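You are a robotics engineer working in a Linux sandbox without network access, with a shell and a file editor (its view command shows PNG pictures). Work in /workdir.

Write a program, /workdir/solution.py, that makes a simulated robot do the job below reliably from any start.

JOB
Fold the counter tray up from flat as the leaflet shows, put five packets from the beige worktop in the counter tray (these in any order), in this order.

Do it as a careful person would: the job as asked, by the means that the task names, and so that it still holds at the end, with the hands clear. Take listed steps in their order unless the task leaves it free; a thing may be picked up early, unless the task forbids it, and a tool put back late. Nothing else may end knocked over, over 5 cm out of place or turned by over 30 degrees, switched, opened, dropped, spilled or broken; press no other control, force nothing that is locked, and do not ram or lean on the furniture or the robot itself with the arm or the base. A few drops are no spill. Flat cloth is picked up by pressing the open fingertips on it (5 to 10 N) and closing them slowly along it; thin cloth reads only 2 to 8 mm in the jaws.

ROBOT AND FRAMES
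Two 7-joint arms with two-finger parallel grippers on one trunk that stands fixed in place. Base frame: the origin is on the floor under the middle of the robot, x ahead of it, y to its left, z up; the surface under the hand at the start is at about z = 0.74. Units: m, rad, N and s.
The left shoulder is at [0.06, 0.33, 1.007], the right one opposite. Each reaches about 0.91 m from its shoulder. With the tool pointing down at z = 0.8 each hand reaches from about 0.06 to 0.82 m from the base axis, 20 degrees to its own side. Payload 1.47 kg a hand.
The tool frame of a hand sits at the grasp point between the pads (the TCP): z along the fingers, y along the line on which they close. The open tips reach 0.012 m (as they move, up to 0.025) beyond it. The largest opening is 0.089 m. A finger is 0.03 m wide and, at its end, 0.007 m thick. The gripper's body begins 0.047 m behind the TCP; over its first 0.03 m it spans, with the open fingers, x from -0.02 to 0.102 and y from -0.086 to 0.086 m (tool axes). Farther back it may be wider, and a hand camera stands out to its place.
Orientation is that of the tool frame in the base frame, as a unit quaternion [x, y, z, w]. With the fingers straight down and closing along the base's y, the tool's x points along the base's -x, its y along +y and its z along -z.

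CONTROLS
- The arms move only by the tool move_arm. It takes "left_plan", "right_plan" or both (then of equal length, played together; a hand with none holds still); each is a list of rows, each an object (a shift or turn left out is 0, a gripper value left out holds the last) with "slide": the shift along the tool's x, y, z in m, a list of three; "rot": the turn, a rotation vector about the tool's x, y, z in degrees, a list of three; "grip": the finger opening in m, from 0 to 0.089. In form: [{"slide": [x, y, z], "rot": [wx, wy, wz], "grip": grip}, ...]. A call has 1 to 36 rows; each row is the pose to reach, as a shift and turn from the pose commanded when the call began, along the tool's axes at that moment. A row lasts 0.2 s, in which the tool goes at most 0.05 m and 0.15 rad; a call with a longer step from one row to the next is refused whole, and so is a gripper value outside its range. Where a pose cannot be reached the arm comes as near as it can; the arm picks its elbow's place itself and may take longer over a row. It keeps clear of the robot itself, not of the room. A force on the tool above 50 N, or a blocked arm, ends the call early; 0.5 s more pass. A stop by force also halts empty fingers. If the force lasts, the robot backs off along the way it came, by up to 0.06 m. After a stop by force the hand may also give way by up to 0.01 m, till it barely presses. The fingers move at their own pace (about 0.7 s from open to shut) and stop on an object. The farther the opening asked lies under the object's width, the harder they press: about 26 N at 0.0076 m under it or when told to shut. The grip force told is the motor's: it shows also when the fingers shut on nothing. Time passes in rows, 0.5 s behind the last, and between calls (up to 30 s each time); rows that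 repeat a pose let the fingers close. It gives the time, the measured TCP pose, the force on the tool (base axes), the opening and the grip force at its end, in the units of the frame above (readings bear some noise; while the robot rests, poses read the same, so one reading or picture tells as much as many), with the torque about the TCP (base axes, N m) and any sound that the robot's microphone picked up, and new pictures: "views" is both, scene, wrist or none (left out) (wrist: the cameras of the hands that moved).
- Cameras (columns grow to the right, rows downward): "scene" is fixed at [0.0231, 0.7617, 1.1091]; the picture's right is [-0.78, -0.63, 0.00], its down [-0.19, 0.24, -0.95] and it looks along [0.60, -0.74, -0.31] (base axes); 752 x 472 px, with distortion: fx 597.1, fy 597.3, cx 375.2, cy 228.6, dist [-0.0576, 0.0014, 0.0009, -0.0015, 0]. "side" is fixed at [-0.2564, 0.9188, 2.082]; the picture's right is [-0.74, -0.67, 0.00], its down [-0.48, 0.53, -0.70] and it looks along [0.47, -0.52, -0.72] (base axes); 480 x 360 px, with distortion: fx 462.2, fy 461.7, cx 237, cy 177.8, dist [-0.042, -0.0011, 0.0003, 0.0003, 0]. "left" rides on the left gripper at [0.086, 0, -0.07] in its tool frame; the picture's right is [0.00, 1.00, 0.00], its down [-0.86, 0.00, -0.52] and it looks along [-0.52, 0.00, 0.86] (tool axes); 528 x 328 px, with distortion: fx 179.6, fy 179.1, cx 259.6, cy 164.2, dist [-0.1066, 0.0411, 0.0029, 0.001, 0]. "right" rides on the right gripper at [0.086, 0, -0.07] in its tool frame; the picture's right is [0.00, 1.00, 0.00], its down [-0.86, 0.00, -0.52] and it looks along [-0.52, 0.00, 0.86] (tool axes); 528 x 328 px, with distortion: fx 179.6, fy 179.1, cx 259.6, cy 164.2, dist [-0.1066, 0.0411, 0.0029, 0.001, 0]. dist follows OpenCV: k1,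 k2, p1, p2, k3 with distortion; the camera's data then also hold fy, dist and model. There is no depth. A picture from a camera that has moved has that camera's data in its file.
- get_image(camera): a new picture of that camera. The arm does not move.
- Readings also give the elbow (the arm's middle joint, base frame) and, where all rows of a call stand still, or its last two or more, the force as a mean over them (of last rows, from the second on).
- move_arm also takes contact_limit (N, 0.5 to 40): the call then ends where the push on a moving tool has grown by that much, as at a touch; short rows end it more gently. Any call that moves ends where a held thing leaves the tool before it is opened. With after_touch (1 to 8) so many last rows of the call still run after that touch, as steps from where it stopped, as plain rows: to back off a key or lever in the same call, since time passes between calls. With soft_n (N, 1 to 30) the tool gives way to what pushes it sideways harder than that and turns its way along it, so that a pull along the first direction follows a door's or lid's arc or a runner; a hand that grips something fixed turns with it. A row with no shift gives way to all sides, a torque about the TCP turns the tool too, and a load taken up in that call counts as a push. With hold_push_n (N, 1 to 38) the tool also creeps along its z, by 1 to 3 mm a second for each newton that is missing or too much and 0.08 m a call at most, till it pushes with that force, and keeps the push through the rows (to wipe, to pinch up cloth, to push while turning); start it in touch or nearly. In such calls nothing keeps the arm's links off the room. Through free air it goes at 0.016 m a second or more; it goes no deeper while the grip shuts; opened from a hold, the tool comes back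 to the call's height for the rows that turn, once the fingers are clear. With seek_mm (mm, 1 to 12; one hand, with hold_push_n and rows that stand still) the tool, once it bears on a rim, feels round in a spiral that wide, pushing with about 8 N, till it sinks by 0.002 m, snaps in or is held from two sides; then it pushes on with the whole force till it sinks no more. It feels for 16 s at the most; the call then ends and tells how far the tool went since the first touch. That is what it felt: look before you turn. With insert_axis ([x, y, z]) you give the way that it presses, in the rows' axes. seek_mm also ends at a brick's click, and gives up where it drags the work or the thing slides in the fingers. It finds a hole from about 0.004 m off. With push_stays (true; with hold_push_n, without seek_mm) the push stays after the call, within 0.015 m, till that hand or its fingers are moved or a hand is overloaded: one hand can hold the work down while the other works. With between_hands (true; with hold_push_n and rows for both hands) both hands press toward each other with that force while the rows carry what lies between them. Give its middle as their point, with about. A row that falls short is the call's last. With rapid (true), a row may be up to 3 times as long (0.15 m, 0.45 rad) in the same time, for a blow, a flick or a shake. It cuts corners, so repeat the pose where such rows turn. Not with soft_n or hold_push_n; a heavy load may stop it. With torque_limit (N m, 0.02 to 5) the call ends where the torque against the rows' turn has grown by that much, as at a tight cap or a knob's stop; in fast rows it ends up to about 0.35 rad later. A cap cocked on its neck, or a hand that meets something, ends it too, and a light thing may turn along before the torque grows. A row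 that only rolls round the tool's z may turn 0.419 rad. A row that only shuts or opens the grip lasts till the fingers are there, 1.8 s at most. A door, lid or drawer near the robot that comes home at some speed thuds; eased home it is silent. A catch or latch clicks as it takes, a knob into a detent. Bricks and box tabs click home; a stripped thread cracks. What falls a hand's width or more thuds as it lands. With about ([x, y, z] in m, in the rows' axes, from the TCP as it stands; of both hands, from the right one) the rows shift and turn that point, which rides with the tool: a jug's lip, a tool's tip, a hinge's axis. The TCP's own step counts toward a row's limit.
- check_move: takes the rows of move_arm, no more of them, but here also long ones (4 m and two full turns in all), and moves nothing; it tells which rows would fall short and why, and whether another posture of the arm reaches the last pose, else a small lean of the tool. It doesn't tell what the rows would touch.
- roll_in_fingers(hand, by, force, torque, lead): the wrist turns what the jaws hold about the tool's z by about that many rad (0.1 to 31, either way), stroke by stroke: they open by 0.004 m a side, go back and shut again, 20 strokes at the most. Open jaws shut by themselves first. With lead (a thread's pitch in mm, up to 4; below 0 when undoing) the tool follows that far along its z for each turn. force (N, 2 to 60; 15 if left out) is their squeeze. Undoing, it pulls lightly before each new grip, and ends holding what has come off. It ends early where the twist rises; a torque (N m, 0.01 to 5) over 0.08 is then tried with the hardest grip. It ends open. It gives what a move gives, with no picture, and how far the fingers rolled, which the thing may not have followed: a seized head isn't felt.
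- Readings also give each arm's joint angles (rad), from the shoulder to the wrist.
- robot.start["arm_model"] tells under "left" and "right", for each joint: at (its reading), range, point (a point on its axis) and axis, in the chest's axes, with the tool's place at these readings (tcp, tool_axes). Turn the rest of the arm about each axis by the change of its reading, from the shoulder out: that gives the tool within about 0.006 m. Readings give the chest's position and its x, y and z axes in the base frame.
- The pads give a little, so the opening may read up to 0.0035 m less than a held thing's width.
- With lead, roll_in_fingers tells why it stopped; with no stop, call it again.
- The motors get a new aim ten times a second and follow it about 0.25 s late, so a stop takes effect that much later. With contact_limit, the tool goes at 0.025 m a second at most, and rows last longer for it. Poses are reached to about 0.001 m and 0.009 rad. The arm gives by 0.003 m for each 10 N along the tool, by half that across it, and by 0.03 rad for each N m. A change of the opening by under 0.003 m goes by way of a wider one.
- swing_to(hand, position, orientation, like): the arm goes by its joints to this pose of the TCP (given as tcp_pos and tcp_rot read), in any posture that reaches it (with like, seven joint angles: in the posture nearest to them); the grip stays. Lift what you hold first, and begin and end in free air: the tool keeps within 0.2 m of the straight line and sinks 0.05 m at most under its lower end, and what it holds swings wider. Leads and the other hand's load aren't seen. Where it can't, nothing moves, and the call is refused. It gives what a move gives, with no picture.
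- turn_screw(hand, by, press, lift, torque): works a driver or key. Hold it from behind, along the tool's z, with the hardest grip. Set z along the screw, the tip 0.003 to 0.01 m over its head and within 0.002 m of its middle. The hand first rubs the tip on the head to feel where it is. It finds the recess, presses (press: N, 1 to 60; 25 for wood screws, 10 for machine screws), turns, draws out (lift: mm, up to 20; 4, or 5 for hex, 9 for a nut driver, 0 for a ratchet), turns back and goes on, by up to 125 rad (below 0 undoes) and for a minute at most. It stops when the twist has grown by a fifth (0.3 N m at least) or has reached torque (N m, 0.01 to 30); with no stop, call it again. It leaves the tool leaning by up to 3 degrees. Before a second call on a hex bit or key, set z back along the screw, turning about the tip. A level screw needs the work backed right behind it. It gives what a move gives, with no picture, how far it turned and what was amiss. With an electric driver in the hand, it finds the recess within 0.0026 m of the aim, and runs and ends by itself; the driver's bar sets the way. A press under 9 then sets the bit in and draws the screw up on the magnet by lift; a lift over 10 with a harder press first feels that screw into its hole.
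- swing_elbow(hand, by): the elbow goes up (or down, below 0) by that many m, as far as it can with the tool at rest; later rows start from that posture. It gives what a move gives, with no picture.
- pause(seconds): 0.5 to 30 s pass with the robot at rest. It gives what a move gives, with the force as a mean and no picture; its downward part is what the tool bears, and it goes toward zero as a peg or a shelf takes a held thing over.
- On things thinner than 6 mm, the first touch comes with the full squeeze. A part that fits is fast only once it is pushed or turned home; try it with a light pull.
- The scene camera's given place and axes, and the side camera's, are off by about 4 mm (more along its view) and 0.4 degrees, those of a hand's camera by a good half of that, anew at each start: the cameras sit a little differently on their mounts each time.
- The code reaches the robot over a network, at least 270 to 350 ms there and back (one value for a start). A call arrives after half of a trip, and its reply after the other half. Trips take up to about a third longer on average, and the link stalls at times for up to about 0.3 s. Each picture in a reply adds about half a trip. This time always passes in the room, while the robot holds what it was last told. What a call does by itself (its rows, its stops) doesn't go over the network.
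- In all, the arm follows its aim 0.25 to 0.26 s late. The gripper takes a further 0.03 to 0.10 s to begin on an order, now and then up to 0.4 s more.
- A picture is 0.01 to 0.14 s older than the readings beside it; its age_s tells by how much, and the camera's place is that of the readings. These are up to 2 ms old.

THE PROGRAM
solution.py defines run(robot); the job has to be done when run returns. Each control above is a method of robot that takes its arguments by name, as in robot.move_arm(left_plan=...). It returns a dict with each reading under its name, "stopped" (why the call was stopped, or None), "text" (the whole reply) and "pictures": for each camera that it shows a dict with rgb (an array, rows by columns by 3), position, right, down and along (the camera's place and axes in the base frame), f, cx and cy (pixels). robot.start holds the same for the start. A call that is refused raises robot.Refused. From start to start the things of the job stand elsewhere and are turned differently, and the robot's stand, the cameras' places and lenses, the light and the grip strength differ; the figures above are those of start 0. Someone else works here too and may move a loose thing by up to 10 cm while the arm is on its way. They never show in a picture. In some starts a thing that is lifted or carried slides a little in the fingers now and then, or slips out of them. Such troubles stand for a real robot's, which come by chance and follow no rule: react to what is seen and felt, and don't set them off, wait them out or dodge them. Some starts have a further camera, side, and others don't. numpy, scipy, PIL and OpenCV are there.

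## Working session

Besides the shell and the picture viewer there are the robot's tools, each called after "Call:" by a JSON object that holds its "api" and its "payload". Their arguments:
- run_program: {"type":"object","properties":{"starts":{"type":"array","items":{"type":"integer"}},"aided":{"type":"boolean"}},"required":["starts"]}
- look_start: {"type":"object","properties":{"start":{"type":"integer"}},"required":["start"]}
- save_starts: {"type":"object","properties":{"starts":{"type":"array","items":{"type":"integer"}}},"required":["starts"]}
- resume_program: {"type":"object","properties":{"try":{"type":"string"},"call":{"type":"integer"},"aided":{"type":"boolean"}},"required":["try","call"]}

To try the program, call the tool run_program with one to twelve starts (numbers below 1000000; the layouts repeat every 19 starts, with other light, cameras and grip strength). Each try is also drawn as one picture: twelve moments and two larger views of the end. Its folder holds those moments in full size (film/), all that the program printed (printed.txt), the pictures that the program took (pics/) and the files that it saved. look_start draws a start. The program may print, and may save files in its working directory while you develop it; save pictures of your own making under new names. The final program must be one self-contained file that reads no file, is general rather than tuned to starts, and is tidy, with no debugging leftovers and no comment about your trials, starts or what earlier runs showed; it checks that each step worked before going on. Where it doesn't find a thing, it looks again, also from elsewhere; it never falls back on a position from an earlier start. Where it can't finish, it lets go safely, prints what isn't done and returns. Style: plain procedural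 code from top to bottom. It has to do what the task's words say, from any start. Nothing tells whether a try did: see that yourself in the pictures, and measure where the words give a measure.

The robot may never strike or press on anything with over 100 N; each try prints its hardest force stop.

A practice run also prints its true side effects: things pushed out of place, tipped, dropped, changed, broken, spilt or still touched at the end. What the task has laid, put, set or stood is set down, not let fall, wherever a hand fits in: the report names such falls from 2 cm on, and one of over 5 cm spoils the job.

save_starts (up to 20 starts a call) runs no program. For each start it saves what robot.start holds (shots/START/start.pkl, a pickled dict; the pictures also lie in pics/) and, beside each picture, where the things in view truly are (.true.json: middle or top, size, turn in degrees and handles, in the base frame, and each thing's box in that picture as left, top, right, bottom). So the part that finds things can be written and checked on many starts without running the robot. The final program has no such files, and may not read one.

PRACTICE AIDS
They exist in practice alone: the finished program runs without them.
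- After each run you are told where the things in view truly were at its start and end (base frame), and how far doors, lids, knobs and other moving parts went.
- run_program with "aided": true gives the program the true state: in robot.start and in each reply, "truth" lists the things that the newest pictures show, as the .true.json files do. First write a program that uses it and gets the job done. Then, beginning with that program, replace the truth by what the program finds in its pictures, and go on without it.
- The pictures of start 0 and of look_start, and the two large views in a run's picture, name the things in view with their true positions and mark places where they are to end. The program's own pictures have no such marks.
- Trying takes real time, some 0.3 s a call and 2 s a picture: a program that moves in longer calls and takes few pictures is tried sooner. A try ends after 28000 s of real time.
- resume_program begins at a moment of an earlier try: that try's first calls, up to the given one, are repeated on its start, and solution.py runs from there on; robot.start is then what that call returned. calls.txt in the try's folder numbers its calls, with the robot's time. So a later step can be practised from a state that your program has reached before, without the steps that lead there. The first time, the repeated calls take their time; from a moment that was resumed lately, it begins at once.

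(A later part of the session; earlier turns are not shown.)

```bash
cd /workdir; cat src/6_packets.py src/7_main.py; cat dev/hooks.py dev/t.py dev/mk.sh dev/short.sh dev/lg.sh
```

```text
# ---------------------------------------------------------------- packets, and room to work

GRASP_HEIGHT, GRASP_OPENING, SQUEEZE, CARRY = 0.031, 0.062, 0.030, 0.105
FINGER_BOX = ((0.015, PACKET_WIDTH / 2 + 0.012),)
# Packets lie crosswise in the tray and in a zigzag, which leaves room for the fingers: places from its middle.
ZIGZAG = np.array([(0.028 * (-1) ** abs(i), 0.048 * i, np.pi / 2) for i in range(-2, 3)])


def box_points(box):
    return place_grid((0, 0, 0), (*box, 0), (box[0] / 3, box[1] / 3, 1))


def hand_for(place):
    return "left" if place[1] > state["tray"][1] else "right"


def grasp_at(hand, place, heading=-45):
    """The pose that closes across a packet, with the camera nearest that heading. Far off, the wrist leans back."""
    c, u, _ = axes(place)
    camera = min((u, -u), key=lambda way: abs(heading_of(hand, pointing_down(way)) - heading))
    home = (SHOULDER * (1, SIDE[hand], 1) - c) * (1, 1, 0)
    for lean in range(0, 36, 5):
        pose = c + UP * GRASP_HEIGHT, leaning(home, lean) @ pointing_down(camera), GRASP_OPENING
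        if stretch(hand, raised(pose, CRUISE - GRASP_HEIGHT)) < REACH:
            break
    return pose


def is_far(place):
    return grasp_at(hand_for(place), place)[1][2, 2] > -0.99


def by_its_ends(place):
    """Whether a packet lies so near a wall or another packet that the fingers have more room at its ends."""
    walls = [(HALF_LENGTH - 0.004, HALF_WIDTH)]
    outside = np.sign(clearance(state["tray"], axes(place)[0], walls))
    others = [other for other in state["packets"] + state["inside"] if np.linalg.norm((other - place)[:2]) > 0.025]

    def finger_room(*box):
        points = in_base(place, box_points(box))
        return min([(outside * clearance(state["tray"], points, walls)).min() - 0.012]
                   + [clearance(other, points, PACKET_BOX).min() + 0.008 for other in others])

    return finger_room(0.015, 0.039) < min(0, finger_room(0.052, 0.015) - 0.004)


def holding(hand):
    return measured(hand)[2] > SQUEEZE and state["reply"][hand + "_gripper_force"] > 3


def find_again(hand, place):
    """Look at a packet on the worktop from right above it."""
    for _ in range(4):
        travel({hand: raised(grasp_at(hand, place), CRUISE - GRASP_HEIGHT)})
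        views = look([hand])
        found = find_packets(views, place[:2], (0.025, 0.025), 1)
        if not found:
            break
        shift, place = np.linalg.norm((found[0] - place)[:2]), found[0]
        if shift < 0.015:
            return place
    raise Failed("a packet was not where it had been seen")


def pick(hand, place):
    """Grip the packet at that place. Gives the pose that does."""
    grasp = opened(grasp_at(hand, place + (0, 0, np.pi / 2)), 0.089) if by_its_ends(place) else grasp_at(hand, place)
    travel({hand: raised(grasp, 0.06)})
    lower({hand: grasp})
    move({hand: [opened(grasp, SQUEEZE)] * 2})
    if not holding(hand):
        raise Failed("the fingers closed on no packet")
    state["taken"] = grasp
    return grasp


def set_down(hand, goal, slack=0.018):
    """Carry the held packet to the goal, lower it till it bears on something, and let go."""
    goal = opened(goal, SQUEEZE)
    travel({hand: raised(goal, CARRY - GRASP_HEIGHT)}, CARRY)
    if holding(hand):
        move({hand: [raised(goal, -0.005)]}, 0.005, contact_limit=3)
    if not holding(hand):
        raise Failed("a packet slipped out of the fingers")
    if measured(hand)[0][2] > goal[0][2] + slack:
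        raise Failed("a packet met something on its way down")
    release = opened(measured(hand), min(measured(hand)[2] + 0.0095, 0.089))
    move({hand: [release] * 2})
    move({hand: [raised(release, CRUISE - GRASP_HEIGHT)]}, 0.02)


def in_the_way(packet, places):
    """Whether a packet lies where the blank slides through these places, or where the hands fold it at the last."""
    hull = packet_parts([packet])[0]
    return clearance(places[-1], hull, WORKSPACE).min() < 0 or any(clearance(place, hull, BLANK + FLANKS).min() < 0.008 for place in places)


def park(index, places):
    """Move a packet to the nearest free spot within easy reach that is out of the tray's way."""
    packet = state["packets"][index]
    hand = hand_for(packet)
    spots = place_grid(packet, (0.3, 0.3, 0), (0.015, 0.015, 1))
    good = (room("to_edge", spots) > 0.06) & (room("to_back", spots) > 0.08) & (spots[:, 1] * SIDE[hand] > 0.05)
    good &= np.hypot(spots[:, 0] - SHOULDER[0], np.abs(spots[:, 1]) - SHOULDER[1]) < REACH - 0.04
    for other in state["packets"][:index] + state["packets"][index + 1:]:
        good &= np.linalg.norm((spots - other)[:, :2], axis=1) > 0.095
    spots = sorted(spots[good], key=lambda spot: np.linalg.norm(spot - packet))
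    nudges = [(0.015 * a, 0.015 * b, 0) for a, b in CORNERS]
    spot = next((spot for spot in spots if not any(in_the_way(spot + nudge, places) for nudge in nudges)), None)
    if spot is None:
        raise Failed("there was no free spot for a packet")
    packet = find_again(hand, packet)
    grasp = pick(hand, packet)
    set_down(hand, (grasp[0] + np.r_[(spot - packet)[:2], 0], *grasp[1:]))
    state["packets"][index] = np.r_[spot[:2], packet[2]]
    travel({hand: lookout(hand)})


def shortfall(places, back):
    """By how much each place misses what the next folds need, with that hand at the far wall: at most 0 is good."""
    def at(*points):
        return in_base(places, [(u, v, 0) for u, v in points])[..., :2]

    def overreach(hand, u, v):
        return np.hypot(np.linalg.norm(at((u * SIDE[hand], v))[:, 0] - SHOULDER[:2] * (1, SIDE[hand]), axis=1), 0.1) - REACH

    if min(state["folds"]["wall", side] for side in (1, -1)) < 60:
        borne = at((0, -0.145), (0.153, -0.09), (-0.153, -0.09), (0.285, 0), (-0.285, 0))
        needs = [overreach(back, 0.018, 0.168), 0.2 * (0.02 - places[:, 2] * SIDE[back]), 0.45 - places[:, 0]]
    else:
        borne = at((0.153, -0.105), (-0.153, -0.105), (0.285, -0.02), (-0.285, -0.02))
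        needs = [overreach(hand, 0.16, 0.13) for hand in HANDS] + [0.43 - places[:, 0]]
    tall = at(*[(u, 0.129) for u in np.linspace(-0.22, 0.22, 7)], (0.26, 0.07), (-0.26, 0.07))
    return np.max(needs + [0.005 - room("to_edge", borne).min(axis=1), 0.06 - room("to_back", tall).min(axis=1),
                           np.abs(places[:, 1]) - 0.15, 0.2 * (np.abs(places[:, 2]) - 0.45)], axis=0)


def working_place():
    """The nearest place where the tray can be folded, and the hand for its far wall there."""
    for hand in HANDS:
        if shortfall(state["tray"][None], hand)[0] <= 0:
            return state["tray"], hand
    places = place_grid((0.55, 0, 0), (0.12, 0.15, 0.45), (0.005, 0.01, 0.025))
    effort = np.linalg.norm((places - state["tray"]) * (1, 1, 0.25), axis=1)
    cost = np.array([effort + 20 * np.maximum(shortfall(places, hand) + 0.015, 0) for hand in HANDS])
    hand, best = np.unravel_index(np.argmin(cost), cost.shape)
    return places[best], HANDS[hand]


def slide_tray(goal):
    """Take the card lightly between two pads at its ends and slide it to the goal."""
    for lean in range(0, 25, 4):
        if max(stretch(hand, end_pose(hand, (at_ends(hand)[2], 0), 4.5, side=-lean)) for hand in HANDS) < REACH - 0.01:
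            break
    pose = flank(at_ends, -lean)
    move({hand: [pose(hand, 0.008, 0, (0, 1)), pose(hand, 0, 0, (5, 1))] for hand in HANDS}, 0.004)
    for state["tray"] in np.linspace(state["tray"], goal, 4)[1:]:
        move({hand: [pose(hand, 0, 0.0005, (5, 0))] for hand in HANDS}, 0.008)
    move({hand: [pose(hand, 0.008, 0.001), pose(hand, 0.008, 0.07)] for hand in HANDS})
    locate_tray()


def make_room():
    """Bring the tray to where both hands can fold it, with no packet in the way."""
    for _ in range(3):
        goal, state["back"] = working_place()
        places = np.linspace(state["tray"], goal, 8)
        for index, packet in enumerate(state["packets"]):
            if in_the_way(packet, places):
                park(index, places)
        locate_tray()
        if np.linalg.norm((goal - state["tray"]) * (1, 1, 0.25)) < 0.012:
            return
        slide_tray(goal)


def from_tray(slot):
    """A place that is given from the tray's middle, in the base frame."""
    return np.r_[in_base(state["tray"], [(slot[1], slot[0], 0)])[0, :2], state["tray"][2] + slot[2]]


def plan_slots():
    """Places from the tray's middle, from right to left, for the packets that are not yet in it, and how crowded they are."""
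    count = PACKET_COUNT - len(state["inside"])
    spots = place_grid((0, 0, 0), (0.028, 0.096, 0), (0.007, 0.008, 1))
    slots = np.vstack([spots, spots + (0, 0, np.pi / 2)])
    places = np.array([from_tray(slot) for slot in slots])
    points = in_base(places, np.vstack([box_points(box) for box in PACKET_BOX + FINGER_BOX]))

    def overlap(place, boxes):
        return np.maximum(0.002 - clearance(place, points, boxes), 0).sum(axis=1)

    def cost(plan):
        return alone[plan].sum() + np.triu(paired[plan][:, plan], 1).sum()

    alone = 0.01 * np.linalg.norm((slots[:, None] - ZIGZAG) * (1, 1, 0.01), axis=2).min(axis=1)
    alone += sum(overlap(place, PACKET_BOX) for place in state["inside"])
    paired = np.array([overlap(place, PACKET_BOX + FINGER_BOX) for place in places])
    paired = (paired + paired.T) / 2
    plans = [list(np.argsort(alone)[:count])] + np.random.default_rng(0).integers(len(slots), size=(300, count)).tolist()
    for plan in plans:
        for _ in range(4 * count):
            plan.pop(0)
            plan.append(np.argmin(alone + paired[plan].sum(axis=0)))
    plan = min(plans, key=cost)
    return sorted(slots[plan], key=lambda slot: slot[1]), cost(plan)


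def straighten():
    """Take the packet that lies most askew in the tray to a place where it leaves room for the rest."""
    askew = [min(np.linalg.norm((from_tray(slot) - packet)[:2]) for slot in ZIGZAG) for packet in state["inside"]]
    packet = state["inside"].pop(np.argmax(askew))
    goal = min((from_tray(slot) for slot in plan_slots()[0]), key=lambda place: np.linalg.norm((place - packet)[:2]))
    hand = hand_for(packet)
    travel({OTHER[hand]: lookout(OTHER[hand], 0.19, 0.26)})
    turned = np.pi / 2 * by_its_ends(packet)
    pick(hand, packet)
    set_down(hand, grasp_at(hand, goal + (0, 0, turned)))
    state["inside"].append(goal)


def stow(hand, packet, slot):
    """Put a packet in the tray."""
    travel({OTHER[hand]: lookout(OTHER[hand], 0.19, 0.26)})
    packet = find_again(hand, packet)
    if by_its_ends(packet):
        raise Failed("there was no room to grip a packet")
    pick(hand, packet)
    travel({hand: opened(raised(grasp_at(hand, from_tray(slot)), CARRY - GRASP_HEIGHT + CARD), SQUEEZE)}, CARRY)
    if holding(hand):
        confirm_tray(HANDS)
    set_down(hand, raised(grasp_at(hand, from_tray(slot)), CARD))


def fill_tray():
    """Stow the packets from the tray's middle outward, so that none is carried over another, and count them."""
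    for index, packet in enumerate(state["packets"]):
        if is_far(packet) or by_its_ends(packet):
            park(index, [state["tray"]])
    if state["packets"] and plan_slots()[1] > 0.05:
        straighten()
    slots = plan_slots()[0] if state["packets"] else []
    state["packets"].sort(key=lambda packet: abs(packet[1] - state["tray"][1]))
    while state["packets"]:
        hand = hand_for(state["packets"][0])
        count = sum(hand_for(packet) == hand for packet in state["packets"])
        stow(hand, state["packets"][0], slots.pop(count - 1 if hand == "right" else -count))
        state["packets"].pop(0)
    locate_tray()
    look_inside()
    if len(state["inside"]) < PACKET_COUNT:
        raise Failed(f"only {len(state['inside'])} packets were seen in the tray")


# ---------------------------------------------------------------- the job

def begin(robot):
    folds = {("wall", side): 0.0 for side in (1, -1)}
    folds.update({("ear", side, end): 0.0 for side in (1, -1) for end in (1, -1)})
    folds.update({(crease, end): 0.0 for crease in ("outer", "top", "inner") for end in (1, -1)})
    state.update(robot=robot, reply=robot.start, table=0.74, mount={hand: np.zeros(6) for hand in HANDS},
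                 beige={}, folds=folds, packets=[], inside=[], clicks=0, locked=dict.fromkeys(HANDS, 0))
    state["aim"] = {hand: measured(hand) for hand in HANDS}


def let_go():
    """Ease every push, put a held packet back where it lay, and lift both hands clear."""
    for hand in HANDS:
        with contextlib.suppress(Failed):
            position, rotation, opening = measured(hand)
            if np.linalg.norm(force_on(hand)) > 4:
                move({hand: [(position + unit(force_on(hand)) * 0.004, rotation, state["aim"][hand][2])]})
            if holding(hand):
                set_down(hand, state["taken"], CARRY)
            elif opening > CARD and state["reply"][hand + "_gripper_force"] > 3:
                move({hand: [opened(state["aim"][hand], opening + 0.015)] * 2})
    for hand in HANDS:
        with contextlib.suppress(Failed):
            move({hand: [raised(state["aim"][hand], max(state["table"] + CRUISE - measured(hand)[0][2], 0))]}, 0.02)


def persist(step, arguments, tries):
    """Do a step. Where it fails, let go, look at everything anew, clear the way and try again."""
    for attempt in range(tries):
        try:
            if attempt and step is not survey:
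                take_stock()
            if attempt and step not in (survey, make_room, fill_tray):
                make_room()
            return step(*arguments)
        except Failed:
            let_go()
            if attempt == tries - 1:
                raise


def run(robot):
    begin(robot)
    steps = (("find the tray", survey, (), 1),
             ("make room", make_room, (), 6),
             ("fold the far wall up", fold_wall, (1,), 3),
             ("fold the near wall up", fold_wall, (-1,), 3),
             ("bring the ends within reach", make_room, (), 6),
             ("fold the left ears in", fold_ears, ("left",), 3),
             ("fold the right ears in", fold_ears, ("right",), 3),
             ("roll the left end over and lock it", fold_end, ("left",), 3),
             ("roll the right end over and lock it", fold_end, ("right",), 3),
             ("put five packets in the tray", fill_tray, (), 12))
    for i, (_, step, arguments, tries) in enumerate(steps):
        try:
            persist(step, arguments, tries)
        except Failed as failure:
            print(f"Stopped: {failure}. Not done: {'; '.join(left[0] for left in steps[i:])}.")
            return
    travel({hand: lookout(hand, 0.25, 0.26) for hand in HANDS})
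    print("The tray is folded and locked, and five packets lie in it.")

# ======================================================== dev hooks
import sys, pickle, base64, time as _time
np.set_printoptions(precision=1, suppress=True, linewidth=250)
_LOG = open('log.txt', 'w')
D = dict(calls=0, truth={}, packets=[], verbose=True, scene=False, seen=set())
def log(*a): print(*a, file=_LOG, flush=True)
def _wrap(a): return (a + np.pi / 2) % np.pi - np.pi / 2
def _note(r):
    tr = r.get('truth')
    if not tr: return
    if isinstance(tr, dict): tr = tr.get('things', tr)
    D['prev_packets'] = D.get('now_packets', []); D['now_packets'] = [t for t in tr if t['name'] == 'packet']; D['last_packets'] = D['now_packets'] + D['prev_packets']
    for t in tr:
        if t['name'] == 'packet': D['packets'] = [p for p in D['packets'] if np.hypot(p['centre'][0] - t['centre'][0], p['centre'][1] - t['centre'][1]) > 0.03] + [t]
        else: D['truth'][t['name']] = t
def _pl(t): return np.array([t['centre'][0], t['centre'][1], _wrap(np.radians(t['yaw'] - 90))])
def _err(a, b): return np.r_[(a[:2] - b[:2]) * 1000, np.degrees(_wrap(a[2] - b[2]))]
def true_folds():
    T = D['truth']
    if 'counter tray' not in T: return {}
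    c, u, v = axes(_pl(T['counter tray'])); f = {}
    for n, t in T.items():
        if 'now' not in t: continue
        d = np.array(t['pivot']) - c; e, s = int(np.sign(d @ u)), int(np.sign(d @ v))
        k = ('ear', s, e) if 'ear' in n else ('outer', e) if 'outer' in n else ('inner', e) if 'inner' in n else ('top', e) if 'top' in n else ('wall', s)
        f[k] = t['now']
    return f
def angles():
    f = true_folds()
    if not f: return ''
    g = lambda *k: '%.0f' % f[k] if k in f else '?'
    return 'W %s %s | ' % (g('wall', 1), g('wall', -1)) + ' | '.join('%s E %s %s F %s %s %s' % (n, g('ear', 1, e), g('ear', -1, e), g('outer', e), g('top', e), g('inner', e)) for n, e in (('L', 1), ('R', -1))) + (' tilt %s' % D['truth']['counter tray']['tilt'] if D['truth']['counter tray']['tilt'] else '')
def tray_err():
    return str(_err(state['tray'], _pl(D['truth']['counter tray']))) if 'counter tray' in D['truth'] and 'tray' in state else ''
class Spy:
    def __init__(s, robot): s._r = robot; s.start = robot.start; s.Refused = robot.Refused; _note(robot.start)
    def __getattr__(s, n):
        f = getattr(s._r, n)
        def g(**kw):
            r = f(**kw); D['calls'] += 1; _note(r)
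            if r.get('heard'): log('      heard', r['heard'])
            if r.get('stopped'): log('      STOP', D['calls'], r['stopped'][:130])
            if n != 'check_move' and 'out of reach' in r.get('text', ''): log('      REACH', [l for l in r['text'].split('\n') if 'out of reach' in l][0][:220])
            return r
        return g
_move = move
def move(ways, step=0.04, **options):
    fr = sys._getframe(1); who = '%s:%d' % (fr.f_code.co_name, fr.f_lineno - fr.f_code.co_firstlineno)
    try: return _move(ways, step, **options)
    finally:
        if D['verbose'] and fr.f_code.co_name not in ('travel', 'feel_down'):
            if D['scene']: state['robot'].get_image(camera='scene')
            c, u, v = axes(state['tray']) if 'tray' in state else (0, np.eye(3)[1], np.eye(3)[0]); B = np.array([u, v, UP])
            log('   %d %s' % (D['calls'], who), ' | '.join('%s e%s f%s g%.1f/%.0f' % (h[0], B @ (measured(h)[0] - ways[h][-1][0]) * 1000 if h in ways else '', np.round(B @ force_on(h)).astype(int), measured(h)[2] * 1000, state['reply'][h + '_gripper_force']) for h in HANDS if h in ways or np.linalg.norm(force_on(h)) > 3).replace('  ', ' ').replace('[ ', '['), angles() if D['scene'] else '')
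def _logged(name, after):
    f = globals()[name]
    def g(*a, **k):
        r = f(*a, **k); after(r, *a, **k); return r
    globals()[name] = g
_logged('locate_tray', lambda r, free=(): log('  located', D['calls'], np.round(state['tray'] * (1000, 1000, 57.3)).astype(int), 'err', tray_err(), D['fit'], ' '.join('%s=%.0f' % (''.join(map(str, k)), state['folds'][k]) for k in sorted({*free, ('wall', 1), ('wall', -1)})), '||', angles()))
_logged('confirm_tray', lambda r, hands: log('  confirmed err', tray_err(), D['fit']))
_logged('feel_down', lambda r, poses: log('  felt', {h[0]: round(1000 * x, 1) for h, x in r.items()}))
def packet_errs():
    return [np.round(min((_err(q, _pl(t)) for t in D['packets']), key=lambda e: np.hypot(*e[:2]))).astype(int) for q in state['packets']] if D['packets'] else len(state['packets'])
_logged('survey', lambda r: log('survey', np.round(state['tray'] * (1000, 1000, 57.3)).astype(int), 'err', tray_err(), 'mounts', *[m * 1000 for m in state['mount'].values()], 'packets', *np.atleast_1d(packet_errs())))
def checkpoint(name):
    log('== %s call %d t=%.0f' % (name, D['calls'], state['reply']['time']))
    pickle.dump((D['calls'], {k: v for k, v in state.items() if k not in ('robot', 'reply')}), open('cp_%d.pkl' % D['calls'], 'wb'))
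_begin = begin
def begin(robot):
    _begin(Spy(robot))
    if 'SAVED' in globals():
        D['calls'], saved = pickle.loads(base64.b64decode(SAVED)); state.update(saved); D['steps'] = 0
        state['reply'] = state['robot'].pause(seconds=0.5)
_fit_outline = fit_outline
def fit_outline(*a, **k):
    r = _fit_outline(*a, **k); D['fit'] = 'share %.2f sd %s' % (r[2], r[1][:3] * (1000, 1000, 57.3)); return r
_fit_tray = fit_tray
def fit_tray(views, place, free=(), mounts=False):
    r = _fit_tray(views, place, free, mounts)
    if r is None or D.get('dump'):
        if r is None: log('  NOFIT', D['calls'], D['fit'], angles())
        pickle.dump(([{k: (x.astype(np.float16) if getattr(x, 'ndim', 0) == 2 and x.size > 100 else x) for k, x in w.items()} for w in views], place, free, {k: v for k, v in state.items() if k not in ('robot', 'reply')}, D['truth']), open('fit_%d.pkl' % D['calls'], 'wb'))
    return r
def dump_views(name, views):
    pickle.dump((views, {k: v for k, v in state.items() if k not in ('robot', 'reply')}, D['truth'], D.get('last_packets', [])), open('%s_%d.pkl' % (name, D['calls']), 'wb'))

_persist = persist
def persist(step, arguments, tries):
    name = step.__name__ + str(arguments or '')
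    D['steps'] = D.get('steps', 0) + 1
    if D['steps'] <= state.get('done_steps', 0): return
    if D['steps'] > D.get('stop_after', 99): raise Failed('dev stop')
    _persist(step, arguments, tries); state['done_steps'] = D['steps']; checkpoint(name + ' ' + angles())
_let_go = let_go
def let_go():
    import traceback; e = sys.exc_info()[1]
    log('FAILED', D['calls'], e, [(f.name, f.lineno) for f in traceback.extract_tb(e.__traceback__)][1:5] if e else '', angles()); state['robot'].get_image(camera='scene'); log('   now', angles()); _let_go()
_find_inside = find_inside
def find_inside(views):
    r = _find_inside(views)
    if D.get('dump_inside', True): dump_views('inside', [{k: (x.astype(np.float16) if getattr(x, 'ndim', 0) == 2 and x.size > 100 else x) for k, x in w.items()} for w in views])
    log('  inside', len(r), *[np.round(min((_err(q, _pl(t)) for t in D['last_packets']), key=lambda e: np.hypot(*e[:2]))).astype(int) for q in r] if D.get('last_packets') else []); return r
_logged('take_stock', lambda r: log('  stock', len(state['inside']), *[np.round(p * (1000, 1000, 57.3)).astype(int) for p in state['packets']]))
_logged('park', lambda r, i, places: log('  parked', np.round(state['packets'][i] * (1000, 1000, 57.3)).astype(int)))
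_logged('working_place', lambda r: log('  working place', np.round(r[0] * (1000, 1000, 57.3)).astype(int), r[1]))
_logged('plan_slots', lambda r: log('  slots %.3f' % r[1], *[np.round(p * (1000, 1000, 57.3)).astype(int) for p in r[0]]))
def joint_log():
    _g = Spy.__getattr__
    def getattr_(s, n):
        f = _g(s, n)
        def g(**kw):
            r = f(**kw)
            if n in ('move_arm', 'pause'):
                log('    J', D['calls'], *['%s %s p %s F %s' % (h[0], np.round(np.degrees(r[h + '_joint angles']), 1), np.round(np.array(r[h + '_tcp_pos']) * 1000, 1), np.round(r[h + '_contact_force']).astype(int)) for h in HANDS])
            return r
        return g
    Spy.__getattr__ = getattr_
D['stop_after'] = 9; D['scene'] = True
_p2 = persist
def persist(step, arguments, tries): return _p2(step, arguments, 1)
# mk.sh test.py [checkpoint.pkl]
cd /workdir; cat src/*.py dev/hooks.py $1 > solution.py
if [ -n "$2" ]; then python3 -c "
import base64,sys; print('SAVED = %r' % base64.b64encode(open('$2','rb').read()))" >> solution.py; fi
python3 -c "import ast; ast.parse(open('solution.py').read())"
sh /workdir/dev/lg.sh ${1:-1} "$2" | sed -E 's/np.float64//g; s/ e\[[^]]*\]//g; s/share.*\|\|//; s/-0 /0 /g; s/ \| L E 0 0 F 0 0 -?0 \| R E 0 0 F 0 0 -?0//; s/stopped in //; s/; the commanded.*//' | cut -c1-170
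# lg.sh [n runs] [grep pattern]
for d in $(ls -d /workdir/runs/* | tail -${1:-1}); do echo "## $d"; grep -E "${2:-.}" $d/log.txt | sed -E 's/\[ +/[/g; s/([^ ]) +/\1 /g' | cut -c1-250; tail -4 $d/printed.txt | cut -c1-250; done
```

```bash
cd /workdir; sed -n 1,140p src_bak3/5_fold.py; ls runs | tail -30
```

```text
# ---------------------------------------------------------------- folding

PAD_OPENING, HOLD = 0.056, 25
# A pry, stage by stage: the panel's angle, the hand's outward lean (degrees) and the squeeze (N).
WALL_PRY = ((0, 3, 24), (4, 0, 32), (8, -3, 37), (14, -3, 36), (21, -2, 32), (28, 0, 27), (35, 5, 22), (42, 9, 17))
END_PRY = ((0, 5, 14), (5, 2, 16), (10, 0, 17), (15, 0, 17), (25, 0, 15), (35, 0, 13), (45, 0, 11))
# The roll of an end flap: the outer wall's angle, the inner wall's angle to it and the hand's lean (degrees).
ROLL = ((0, 14, 12), (2, 24, 20), (10, 28, 22), (20, 30, 25), (30, 33, 25), (40, 36, 25), (50, 39, 25),
        (60, 43, 25), (70, 48, 25), (80, 54, 25), (88, 60, 26), (90, 70, 27))
# The tuck after it: the inner pad's gap to the end wall and its height, the outer pad's gap (m) and the lean (degrees).
TUCK = ((0.033, 0.071, 0.006, 25), (0.034, 0.06, 0.003, 20), (0.034, 0.048, 0.003, 10), (0.034, 0.04, 0.004, 0),
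        (0.032, 0.026, 0.003, 0), (0.03, 0.008, 0, 0))


def pad_pose(hand, out, camera, at, lean, push=(0, 0), side=0, along=0, opening=PAD_OPENING, finger=1):
    """The pose with the outer finger's pad (or the inner one's: finger -1) ending at (out, up) from the tray's middle.

    The wrist leans outward by lean and toward the camera by side; the card pushes on the pad with (out, up) newtons.
    """
    point = axes(state["tray"])[0] + camera * along + out * at[0] + UP * at[1]
    rotation = leaning(out, lean) @ leaning(camera, side) @ pointing_down(camera)
    return braced(hand, pad_at(point, rotation, opening, out * finger), out * push[0] + UP * push[1], point)


def on_panel(edge, angle, lean, overlap, push):
    """Where a pad ends that bears on a panel with its edge at (out, up), and the force on it."""
    along = heading_2d(max(angle, 90 - lean))
    normal = np.array([along[1], -along[0]])
    at = edge - along * overlap + normal * CARD / 2
    return (at[0], max(at[1], 0.001 + 0.007 * np.sin(np.radians(lean)))), lean, normal * push


def hold_tray(hand, along, tilt=0, pull=0):
    """Press the floor down with the shut fingertips, pulling on it with that force, until that hand is moved again."""
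    c, u, _ = axes(state["tray"])
    end = u * SIDE[hand]
    point = c + end * along + UP * (CARD + 0.015 * np.sin(np.radians(tilt)))
    pose = tips_at(point, leaning(end, tilt) @ pointing_down(end))
    travel({hand: raised(pose, 0.075)})
    confirm_tray([OTHER[hand]])
    lower({hand: raised(pose, 0.008)})
    move({hand: [raised(pose, 0.002), pose, braced(hand, pose, UP * HOLD * 0.9 - pull, point)]}, 0.005)
    move({hand: [state["aim"][hand]] * 8}, hold_push_n=HOLD, push_stays=True)
    if force_on(hand)[2] < HOLD / 2:
        raise Failed("the holding hand did not reach the tray's floor")
    confirm_tray([OTHER[hand]])


def at_walls(hand):
    """The way out over the hand's long wall, the side for its camera and how far out the wall's edge is."""
    _, u, v = axes(state["tray"])
    return v if hand == state["back"] else -v, u * SIDE[hand], HALF_WIDTH + WALL + 0.001


def at_ends(hand):
    """The same for the hand's end."""
    _, u, v = axes(state["tray"])
    rolled = state["folds"]["top", SIDE[hand]] > 45
    return u * SIDE[hand], v, HALF_LENGTH + CARD if rolled else FLAP_EDGE - 0.0005


def flank(at, side):
    """Set a pad down on the worktop just outside each of two opposite edges of the card.

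    Gives a function that turns steps of (out from the edge, up, lean, push) into both hands' poses.
    """
    heights = dict.fromkeys(HANDS, 0.015 * np.sin(np.radians(max(-side, 0))))

    def poses(*steps):
        return {hand: [pad_pose(hand, *at(hand)[:2], (at(hand)[2] + out - push[0] * PAD_GIVE, up + heights[hand]), lean, push, side)
                       for out, up, lean, push in steps] for hand in HANDS}

    def outside(up):
        return {hand: way[0] for hand, way in poses((0.008, up, 4.5, (0, 0))).items()}

    travel(outside(0.09))
    confirm_tray(HANDS)
    lower(outside(0.007))
    for hand, height in feel_down(outside(0)).items():
        heights[hand] += height
    return poses


def pry(at, stages, side, creases):
    """Squeeze the flat card between two pads till the panels at its edges buckle, so that a finger can get under them."""
    def arc(angle, lean, squeeze):
        return (*(WALL * heading_2d(angle) - (WALL, 0)), lean, (squeeze, 0.14 * angle))

    poses = flank(at, side)
    move(poses((0.008, 0, 4.5, (0, 3)), (0, 0, 4.5, (2, 3)), (0, 0, stages[0][1], (stages[0][2], 2.5))), 0.004)
    move(poses(*[arc(*stage) for stage in stages[1:]]))
    move(poses(arc(30, 5, 6), arc(15, 5, 0), (0.011, 0.014, 5, (0, 0)), (0.011, 0.07, 5, (0, 0))))
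    state["folds"].update(dict.fromkeys(creases, 12.0))
    locate_tray(creases)
    if min(state["folds"][crease] for crease in creases) < 5:
        raise Failed("an edge of the card stayed flat")


def pry_walls():
    pry(at_walls, WALL_PRY, 6, [("wall", 1), ("wall", -1)])


def pry_ends():
    pry(at_ends, END_PRY, 0, [("inner", 1), ("inner", -1)])


def bend_wall(side, dwell):
    """One hand holds the floor down. The other bends a long wall over well past upright, as card springs back."""
    hand, top = state["back"] if side == 1 else OTHER[state["back"]], 148

    def on_wall(angle, push, gap=0.0):
        _, u, v = axes(state["tray"])
        edge = (HALF_WIDTH + gap, CARD / 2) + WALL * heading_2d(angle)
        overlap = np.interp(angle, (20, 60, 80, 110), (0.011, 0.016, 0.016, 0.011))
        tilt = np.interp(angle, (25, 90), (0, 16))
        return pad_pose(hand, v * side, u * SIDE[hand], *on_panel(edge, angle, 14, overlap, push), tilt, 0.018)

    start = state["folds"]["wall", side]
    hold_tray(OTHER[hand], 0.035, 22, axes(state["tray"])[2] * side * 5)
    travel({hand: raised(on_wall(start, 0, 0.008), 0.06)})
    lower({hand: raised(on_wall(start, 0, 0.008), 0.004)})
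    move({hand: [on_wall(start, 0, 0.008)]}, 0.004)
    angles = np.linspace(start, top, 24)
    move({hand: [on_wall(angle, np.interp(angle, (start, start + 10, 50, 130, top), (1, 5, 8, 8, 12))) for angle in angles]}, 0.004)
    for push in range(14, 30, 2):
        if np.linalg.norm(force_on(hand)) < 18:
            move({hand: [on_wall(top, push)]})
    wait(dwell)
    move({hand: [on_wall(angle, 0) for angle in np.linspace(top, 78, 6)] + [raised(on_wall(78, 0, 0.005), 0.06)]})
    state["folds"].update({("wall", side): 90.0, ("ear", side, 1): -15.0, ("ear", side, -1): -15.0})
    locate_tray([("ear", side, 1), ("ear", side, -1)])


def fold_wall(side):
    for dwell in (30, 60, 120):
        bend_wall(side, dwell)
        if state["folds"]["wall", side] > 84:
            return
    if state["folds"]["wall", side] < 78:
060_start2
061_start2
062_start2
063_start0
063_start1
064_start1
064_start2
064_start3
064_start4
065_start4
066_start4
067_start4
068_start4
069_start4
070_start3
071_start3
072_start4
073_start3
073_start4
074_start3
075_start3
076_start3
077_start3
078_start3
079_start3
080_start3
081_start3
082_start3
083_start3
084_start3
```

```bash
cd /workdir; for r in 080_start3 084_start3; do echo "## $r"; sed -E 's/np.float64//g; s/share.*\|\|//; s/-0 /0 /g; s/ \| L E 0 0 F 0 0 -?0 \| R E 0 0 F 0 0 -?0//; s/stopped in //; s/; the commanded.*//' runs/$r/log.txt | grep -E 'play|STOP|FAIL|==|sweep|located|heard|REACH|felt' | cut -c1-200 | head -60; done; ls start0/pics shots/0/pics
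```

```text
## 080_start3
  felt {'r': (0.4), 'l': (0.4)}
   67 play:1 l e[-1.5 -8.9 -3.6] f[1 -14  1] g58.4/7 | r e[-3.5 16.7 11.1] f[-1 18 6] g58.6/11 W 0 0
   69 play:1 l e[-1.2 -15.9 -7.2] f[2 -26  2] g61.1/13 | r e[-7.5 22.9 9.9] f[-1 28 5] g59.3/13 W 18 0
      STOP 70 row 2 (right hand): the held thing left the tool
   72 play:1 l e[-1.2 0.3 2.6] f[-2 -1 7] g56.6/1 | r e[0.3 0. 1. ] f[0 0 0] g55.9/0 W 6 0
  felt {'l': (0.7), 'r': (-0.9)}
   87 play:1 l e[-0.9 -8.3 -4. ] f[1 -13 -1] g58.6/6 | r e[-2.4 16.9 12.7] f[-2 15 12] g57.9/11 W 5 0
      STOP 88 row 7 (right hand): the held thing left the tool
   90 play:1 l e[0.5 -5. -3.4] f[0 -10  1] g57.3/4 | r e[-1.1 6.4 5.6] f[-1 9 2] g57.4/5 W 65 1
   92 play:1 l e[0.3 -0.3 2.3] f[0 -3 8] g57.7/4 | r e[1.4 -0.8 1.9] f[1 0 0] g56.2/0 W 31 1
  located 97 [535  19 -22] err [ 1.2 -1.  -0. ]  W 31 1
  located 133 [523  24 -26] err [ 0.8 -0.  -0. ]  W 86 1 | L E -11 0 F 0 0 0 | R E -11 0 F 0 0 0
== fold_wall(1,) W 86 1 | L E -11 0 F 0 0 0 | R E -11 0 F 0 0 0 call 133 t=231
  felt {'r': (3.4), 'l': (2.2)}
   144 play:1 l e[1. -9.2 -6.2] f[1 -15 -1] g58.5/8 | r e[-0.7 18.7 8.5] f[-1 17 7] g59.8/9 W 86 0 | L E -11 0 F 0 0 0 | R E -11 0 F 0 0 0
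   146 play:1 l e[0.6 -13.3 -6.5] f[2 -25  5] g58.9/13 | r e[-2.8 27.7 10.1] f[-1 27 6] g61.8/15 W 89 27 | L E -11 0 F 0 0 0 | R E -11 0 F 0 0 0
   148 play:1 l e[0.5 0.6 -0.8] f[0 0 0] g56.0/0 | r e[1.1 3.2 2.4] f[-2 2 4] g56.8/1 W 87 10 | L E -11 0 F 0 0 0 | R E -11 0 F 0 0 0
  felt {'l': (1.9), 'r': (-0.9)}
   163 play:1 l e[0.4 -7.4 -5. ] f[1 -13  2] g58.3/6 | r e[1.2 19.2 12.5] f[-1 18 10] g59.4/10 W 86 11 | L E -11 0 F 0 0 0 | R E -11 0 F 0 0 0
   165 play:1 l e[0.9 -2.9 -2.9] f[2 -8 2] g58.0/4 | r e[1.5 16.8 12.8] f[-2 15 12] g59.0/8 W 86 59 | L E -11 0 F 0 0 0 | R E -11 0 F 0 0 0 tilt 1
   167 play:1 l e[1.7 0.4 -1.4] f[0 -1 0] g56.4/0 | r e[3.8 2.2 3.8] f[1 0 4] g57.2/1 W 86 30 | L E -11 0 F 0 0 0 | R E -11 0 F 0 0 0
  located 172 [519  25 -27] err [ 0.7 -0.4  0.4]  W 86 29 | L E -11 0 F 0 0 0 | R E -11 0 F 0 0 0
  located 213 [526  19 -30] err [ 0.6 -0.7 -0.1]  W 86 84 | L E -10 0 F 0 0 0 | R E -10 0 F 0 0 0
  located 254 [525  19 -30] err [ 0.6 -0.2 -0.4]  W 86 89 | L E -10 -19 F 0 0 0 | R E -10 -19 F 0 0 0
== fold_wall(-1,) W 86 89 | L E -10 -19 F 0 0 0 | R E -10 -19 F 0 0 0 call 254 t=472
  located 257 [525  19 -30] err [ 0.7  0.  -0.3]  W 86 89 | L E -10 -19 F 0 0 0 | R E -10 -19 F 0 0 0
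  felt {'l': (-1.1), 'r': (-1.9)}
  located 281 [526  20 -22] err [ 0.3 -0.7 -0.5]  W 86 89 | L E -10 -19 F 0 0 0 | R E -10 -19 F 0 0 0
  located 284 [526  20 -22] err [ 0.4 -0.6 -0.5]  W 86 89 | L E -10 -19 F 0 0 0 | R E -10 -19 F 0 0 0
== make_room W 86 89 | L E -10 -19 F 0 0 0 | R E -10 -19 F 0 0 0 call 284 t=507
  located 313 [524  20 -21] err [ 0.3 -1.1 -0. ]  W 81 85 | L E 92 86 F 0 0 0 | R E -10 -19 F 0 0 0
== fold_ears('left',) W 81 85 | L E 92 86 F 0 0 0 | R E -10 -19 F 0 0 0 call 313 t=562
  located 343 [522  20 -21] err [ 1.  -0.6 -0.2]  W 80 86 | L E 92 86 F 0 0 0 | R E 92 89 F 0 0 0
== fold_ears('right',) W 80 86 | L E 92 86 F 0 0 0 | R E 92 89 F 0 0 0 call 343 t=617
  felt {'r': (-0.9), 'l': (-1.1)}
   356 play:1 l e[12.6 0.4 4.3] f[14 0 3] g57.5/9 | r e[-5.1 1.1 -0.5] f[-12  0  3] g57.8/6 W 80 86 | L E 92 86 F 0 0 0 | R E 92 89 F 0 0 0
      STOP 357 row 4 (left hand): the held thing left the tool
   359 play:1 l e[2.1 0.8 1.7] f[2 1 2] g55.5/0 | r e[0.3 0.6 0.5] f[0 0 -1] g56.0/0 W 80 86 | L E 92 91 F 0 0 0 | R E 92 89 F 1 0 0
   361 play:1 l e[2. -0.  0.1] f[0 0 0] g55.5/0 | r e[1.3 2.3 1.6] f[1 2 3] g56.7/0 W 80 86 | L E 92 86 F 0 0 0 | R E 92 89 F 0 0 0
  felt {'r': (-1.0), 'l': (-2.4)}
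   377 play:1 l e[13.8 0.6 5.7] f[12 0 7] g58.0/8 | r e[-4.3 1.3 -0.2] f[-8 -1 4] g58.2/5 W 80 86 | L E 92 86 F 0 0 0 | R E 92 89 F 0 0 0
      STOP 378 row 6 (left hand): the held thing left the tool
   380 play:1 l e[-0.4 1.1 0.6] f[0 0 0] g55.7/0 | r e[0.8 -0. -0.2] f[0 0 1] g56.3/0 W 80 86 | L E 91 86 F 0 0 0 | R E 92 89 F 0 0 -0
   382 play:1 l e[-1.1 1.6 0.2] f[0 0 1] g55.7/0 | r e[1.1 -0.  1.5] f[2 0 3] g57.2/0 W 80 86 | L E 91 86 F 0 0 0 | R E 92 89 F 0 0 0
FAILED 384 an edge of the card stayed flat [('fold_end', 917), ('pry', 789)] W 80 86 | L E 91 86 F 0 0 0 | R E 92 89 F 0 0 0
## 084_start3
  felt {'l': (0.5), 'r': (-0.8)}
   68 play:1 l e[-1.8 -8.2 -3.3] f[2 -12  0] g58.2/6 | r e[-3. 17.4 12.2] f[-3 17 10] g58.3/12 W 0 0
   70 play:1 l e[-1.9 -15.8 -6.9] f[3 -26  1] g60.4/13 | r e[-6.4 23.5 10.9] f[-1 27 6] g59.6/14 W 18 0
      STOP 71 row 2 (right hand): the held thing left the tool
   73 play:1 l e[-1.9 -0.1 2.5] f[-2 0 6] g56.3/2 | r e[-0.  1.  0.7] f[-1 0 0] g55.9/0 W 6 0
  felt {'r': (0.4), 'l': (0.6)}
   87 play:1 l e[-0.6 -8.3 -3.4] f[0 -13  3] g58.2/7 | r e[-3.1 17.3 10.9] f[-2 17 9] g58.4/12 W 6 0
      STOP 88 row 7 (right hand): the held thing left the tool
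      STOP 89 row 4 (left hand): the held thing left the tool
   91 play:1 l e[0.  0.9 -0.4] f[0 0 0] g55.9/0 | r e[1. 0.1 1.6] f[0 1 0] g55.7/0 W 10 0
   93 play:1 l e[-0.3 2.3 1.1] f[1 1 4] g56.9/1 | r e[0.5 0.9 1.2] f[0 0 1] g55.7/0 W 10 0
  located 98 [541  12 -23] err [ 1.3 -1.  -0.1]  W 10 0
FAILED 98 a long wall stayed flat [('fold_wall', 814)] W 10 0
shots/0/pics:
000_left.json
000_left.png
000_left.true.json
000_right.json
000_right.png
000_right.true.json
000_scene.json
000_scene.png
000_scene.true.json
000_side.json
000_side.png
000_side.true.json

start0/pics:
000_left.json
000_left.png
000_right.json
000_right.png
000_scene.json
000_scene.png
000_side.json
000_side.png
```

View /workdir/start0/pics/000_scene.png

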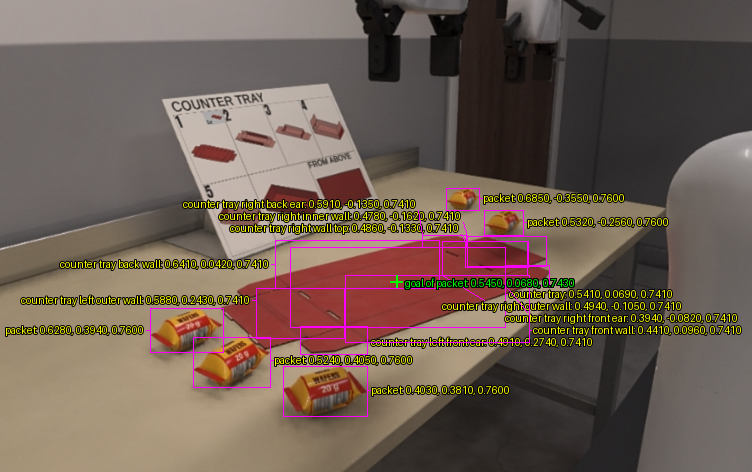

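```bash
cd /workdir; for r in runs/06[3-9]* runs/07* runs/08[1-3]*; do echo "## $r"; sed -E 's/np.float64//g; s/ e\[[^]]*\]//g; s/share.*\|\|//; s/-0 /0 /g; s/ \| L E 0 0 F 0 0 -?0 \| R E 0 0 F 0 0 -?0//; s/stopped in //; s/; the commanded.*//' $r/log.txt | grep -E 'pry:|play|== pry|FAILED' | cut -c1-130 | head -7; done
```

```text
## runs/063_start0
   65 pry:6 l f[1 -18  0] g59.7/9 | r f[0 21 8] g59.2/12 
   66 pry:7 l f[3 -17  5] g59.7/9 | r f[-4 17 2] g58.4/10 
   67 pry:8 l f[0 -1 1] g55.9/0 | r f[0 -1 0] g55.6/0 
== pry_walls W 10 15 call 70 t=114
   164 pry:6 l f[13 1 5] g58.8/8 | r f[-12  1  0] g58.3/6 
   165 pry:7 l f[11 1 6] g58.8/7 | r f[-10  0  7] g59.0/6 
   166 pry:8 l f[-1 0 0] g56.1/0 | r f[0 1 0] g56.5/0 
## runs/063_start1
   67 pry:6 l f[1 -14  0] g58.5/7 | r f[-1 18 10] g59.8/11 
   68 pry:7 l f[3 -27  0] g61.2/14 | r f[-3 27 0] g61.3/15 
   69 pry:8 l f[0 0 0] g55.5/0 | r f[0 0 0] g55.8/0 
FAILED 72 an edge of the card stayed flat [('pry_walls', 773), ('pry', 769)] W 1 1
   104 pry:6 l f[1 -17  0] g59.4/9 | r f[0 20 7] g60.4/11 
   105 pry:7 l f[5 -19  6] g60.3/11 | r f[-5 19 2] g60.1/11 
   106 pry:8 l f[1 -1 0] g56.1/0 | r f[0 0 0] g55.5/0 
## runs/064_start1
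FAILED 18 the fingers closed on no packet [('make_room', 1082), ('g', 1289), ('park', 1025), ('pick', 984)] W 0 0 | L E ? 0 F 0 0 
   91 pry:6 l f[1 -20  0] g59.9/11 | r f[-1 21 8] g60.1/12 
   92 pry:7 l f[3 -17  5] g59.9/10 | r f[-4 18 2] g59.2/10 
   93 pry:8 l f[1 -1 0] g56.3/0 | r f[0 0 0] g55.5/0 
== pry_walls W 13 16 call 96 t=178
   210 pry:6 l f[16 -1 4] g59.2/9 | r f[-12 -1  4] g59.1/7 
   211 pry:7 l f[12 0 8] g58.5/7 | r f[-11 -1  8] g58.4/7 
## runs/064_start2
FAILED 20 a packet slipped out of the fingers [('make_room', 1082), ('g', 1289), ('park', 1026), ('set_down', 996)] W ? 0
   69 pry:6 l f[0 20 9] g60.6/12 | r f[-1 -21 -1] g59.9/10 
   70 pry:7 l f[4 18 4] g59.2/10 | r f[-5 -18  7] g59.9/10 
   71 pry:8 l f[0 0 0] g55.4/0 | r f[0 0 0] g56.3/0 
== pry_walls W 11 16 call 75 t=126
   177 pry:6 l f[12 0 1] g58.0/6 | r f[-14  0  3] g58.6/7 
   178 pry:7 l f[9 0 6] g58.0/7 | r f[-11 -1  7] g58.6/7 
## runs/064_start3
   63 pry:6 l f[2 -18  0] g59.6/9 | r f[-1 21 8] g59.9/12 
   64 pry:7 l f[3 -19  8] g60.6/11 | r f[-4 20 1] g59.9/11 
   65 pry:8 l f[0 1 0] g56.3/0 | r f[0 0 -1] g55.8/0 
FAILED 68 an edge of the card stayed flat [('pry_walls', 773), ('pry', 769)] W 1 18
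   98 pry:6 l f[1 -15  4] g59.0/9 | r f[-1 19 9] g60.3/11 
   99 pry:7 l f[0 -5 1] g57.1/3 | r f[0 6 -1] g57.3/3 
   100 pry:8 l f[0 1 0] g56.5/0 | r f[0 0 -1] g56.2/0 
## runs/064_start4
   66 pry:6 l f[1 -21  2] g59.6/10 | r f[0 21 7] g60.3/12 
   67 pry:7 l f[4 -16  6] g59.6/10 | r f[-3 18 2] g59.5/10 
   68 pry:8 l f[0 0 0] g56.0/0 | r f[0 0 0] g56.1/0 
== pry_walls W 12 14 call 71 t=128
FAILED 103 row 16 (right hand): the force on the tool passed its limit at 50 N (the readings are from after the stop)
FAILED 128 the tray was not where it had been seen [('make_room', 1086), ('slide_tray', 1067), ('flank', 750), ('g', 1289)] W 94 1
FAILED 152 the tray was not where it had been seen [('make_room', 1086), ('slide_tray', 1067), ('flank', 750), ('g', 1289)] W 94 1
## runs/065_start4
FAILED row 13 (right hand): the force on the tool passed its limit at 50 N (the readings are from after the stop)
## runs/066_start4
FAILED row 2 (right hand): the force on the tool passed its limit at 50 N (the readings are from after the stop)
## runs/067_start4
FAILED row 11 (right hand): the force on the tool passed its limit at 50 N (the readings are from after the stop)
## runs/068_start4
FAILED row 4 (right hand): the force on the tool passed its limit at 50 N (the readings are from after the stop)
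## runs/069_start4
FAILED row 9 (right hand): the force on the tool passed its limit at 50 N (the readings are from after the stop)
## runs/070_start3
FAILED row 2 (left hand): the force on the tool passed its limit at 50 N (the readings are from after the stop)
## runs/071_start3
FAILED row 2 (left hand): the force on the tool passed its limit at 50 N (the readings are from after the stop)
## runs/072_start4
## runs/073_start3
   69 pry:9 l e f[-2 5 25] g0.0/22 | r f[0 3 4] g57.4/2 
FAILED 71 row 8 (left hand): the force on the tool passed its limit at 50 N (the readings are from after the stop)
   107 pry:9 l e f[-5 5 28] g0.0/22 | r f[-1 3 6] g57.2/2 
FAILED 109 row 12 (left hand): the force on the tool passed its limit at 50 N (the readings are from after the stop)
   155 pry:9 l e f[-3 6 23] g0.1/22 | r f[-1 2 3] g56.7/2 
FAILED 157 row 8 (left hand): the force on the tool passed its limit at 50 N (the readings are from after the stop)
## runs/073_start4
FAILED 28 the fingers closed on no packet [('make_room', 1099), ('g', 1304), ('park', 1042), ('pick', 1001)] W ? 0
   83 pry:9 l e f[-4 5 22] g0.0/22 | r f[0 2 4] g56.3/2 
FAILED 85 row 8 (left hand): the force on the tool passed its limit at 50 N (the readings are from after the stop)
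   120 pry:9 l e f[-3 4 24] g0.0/22 | r f[-1 2 4] g56.3/1 
FAILED 122 row 6 (left hand): the force on the tool passed its limit at 50 N (the readings are from after the stop)
   158 pry:9 l e f[-2 6 25] g0.0/23 | r f[0 3 5] g56.3/2 
FAILED 160 row 8 (left hand): the force on the tool passed its limit at 50 N (the readings are from after the stop)
## runs/074_start3
## runs/075_start3
## runs/076_start3
   65 pry:10 l f[1 -4 6] g57.0/2 | r f[0 2 5] g57.4/2 W 0 0
   67 play:1 l f[2 -13  1] g59.0/7 | r f[-3 17 8] g59.0/10 W 0 0
   69 play:1 l f[1 -19  0] g59.4/10 | r f[-2 20 6] g58.8/12 W 2 0
   71 play:1 l f[2 -22  2] g60.2/11 | r f[-2 22 4] g58.8/12 W 5 0
   73 play:1 l f[2 -22  3] g60.5/11 | r f[-2 21 0] g57.9/11 W 5 1 tilt 1
   76 play:1 l f[1 -1 0] g56.7/0 | r f[0 0 0] g56.3/0 W 0 1
   78 play:1 l f[0 0 0] g56.7/0 | r f[0 0 0] g56.3/0 W 0 1
## runs/077_start3
   65 pry:10 l f[1 -3 7] g56.5/2 | r f[0 3 5] g57.1/2 W 0 0
   67 play:1 l f[2 -18  1] g59.6/10 | r f[-2 20 8] g58.3/13 W 0 0
   69 play:1 l f[2 -25  1] g60.7/13 | r f[-1 26 6] g59.0/15 W 2 0
   71 play:1 l f[3 -29  0] g61.7/15 | r f[-2 32 5] g59.7/16 W 4 1
   73 play:1 l f[4 -30  0] g62.0/15 | r f[-3 29 1] g59.2/14 W 5 1
   76 play:1 l f[0 0 1] g56.5/0 | r f[0 1 1] g56.3/1 W 0 1
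   78 play:1 l f[1 0 0] g56.5/0 | r f[0 0 1] g56.3/0 W 0 1
## runs/078_start3
   66 pry:10 l f[0 -2 4] g56.8/1 | r f[0 3 6] g57.0/2 W 0 0
   68 play:1 l f[1 -13  1] g58.9/8 | r f[-2 18 10] g58.5/11 W 0 0
   70 play:1 l f[2 -22  3] g59.5/12 | r f[-1 23 7] g59.3/13 W 2 0
   72 play:1 l f[2 -23  1] g59.8/12 | r f[-2 23 6] g59.8/15 W 6 0
   74 play:1 l f[2 -23  0] g59.8/12 | r f[-2 22 7] g59.8/14 W 11 0
   76 play:1 l f[2 -24  1] g59.8/13 | r f[-1 25 6] g59.1/12 W 16 0
   79 play:1 l f[0 0 0] g55.5/0 | r f[0 1 0] g55.4/0 W 2 1
## runs/079_start3
   66 pry:10 l f[0 0 2] g56.4/1 | r f[2 3 3] g56.7/2 W 0 0
   68 play:1 l f[2 -14  1] g58.7/7 | r f[-1 17 7] g58.1/12 W 0 0
   70 play:1 l f[3 -27  1] g60.5/14 | r f[-1 27 7] g59.2/14 W 18 0
   73 play:1 l f[3 0 5] g55.7/0 | r f[0 0 5] g56.5/1 W 1 0 tilt 1
   75 play:1 l f[1 -11  0] g58.1/6 | r f[-3 7 12] g57.9/6 W 1 0 tilt 1
   77 play:1 l f[0 -1 0] g56.1/0 | r f[0 -1 0] g55.4/0 W 3 1
   79 play:1 l f[1 0 3] g56.1/0 | r f[0 1 6] g56.7/2 W 0 1 | L E 0 0 F 0 0 0 | R E 1 0 F 0 0 0
## runs/081_start3
   67 pry:7 l f[1 -4 8] g56.9/2 | r f[0 3 6] g57.1/2 W 0 0
   69 play:1 l f[1 -14  3] g58.8/7 | r f[-1 19 9] g58.5/11 W 0 0
   71 play:1 l f[2 -23  3] g60.5/12 | r f[-1 26 5] g59.0/14 W 18 0
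   74 play:1 l f[0 -1 4] g56.3/0 | r f[-1 0 1] g55.8/0 W 5 0
   76 pry:13 l f[1 0 1] g56.3/0 | r f[1 0 0] g55.8/0 W 5 0
   86 pry:7 l f[0 -2 4] g56.8/2 | r f[0 3 6] g56.6/2 W 5 0
   88 play:1 l f[1 -13  0] g58.6/7 | r f[-3 16 9] g57.3/8 W 5 0
## runs/082_start3
## runs/083_start3
```

```bash
cd /workdir; grep -h STOP runs/084_start3/log.txt runs/080_start3/log.txt | head -3; ls runs/084_start3; tail -15 runs/084_start3/calls.txt | cut -c1-260
```

```text
      STOP 71 stopped in row 2 (right hand): the held thing left the tool; the commanded pose is now the measured one
      STOP 88 stopped in row 7 (right hand): the held thing left the tool; the commanded pose is now the measured one
      STOP 89 stopped in row 4 (left hand): the held thing left the tool; the commanded pose is now the measured one
calls.txt
film
film.png
log.txt
pics
printed.txt
solution.py
89 144.8 s move_arm
90 146.3 s move_arm
91 146.6 s get_image
92 148.0 s move_arm
93 148.3 s get_image
94 150.1 s move_arm
95 150.4 s get_image
96 153.0 s move_arm
97 153.4 s get_image
98 154.0 s get_image
99 154.7 s get_image
100 155.9 s move_arm
101 156.3 s get_image
102 157.5 s move_arm
103 157.8 s get_image
```

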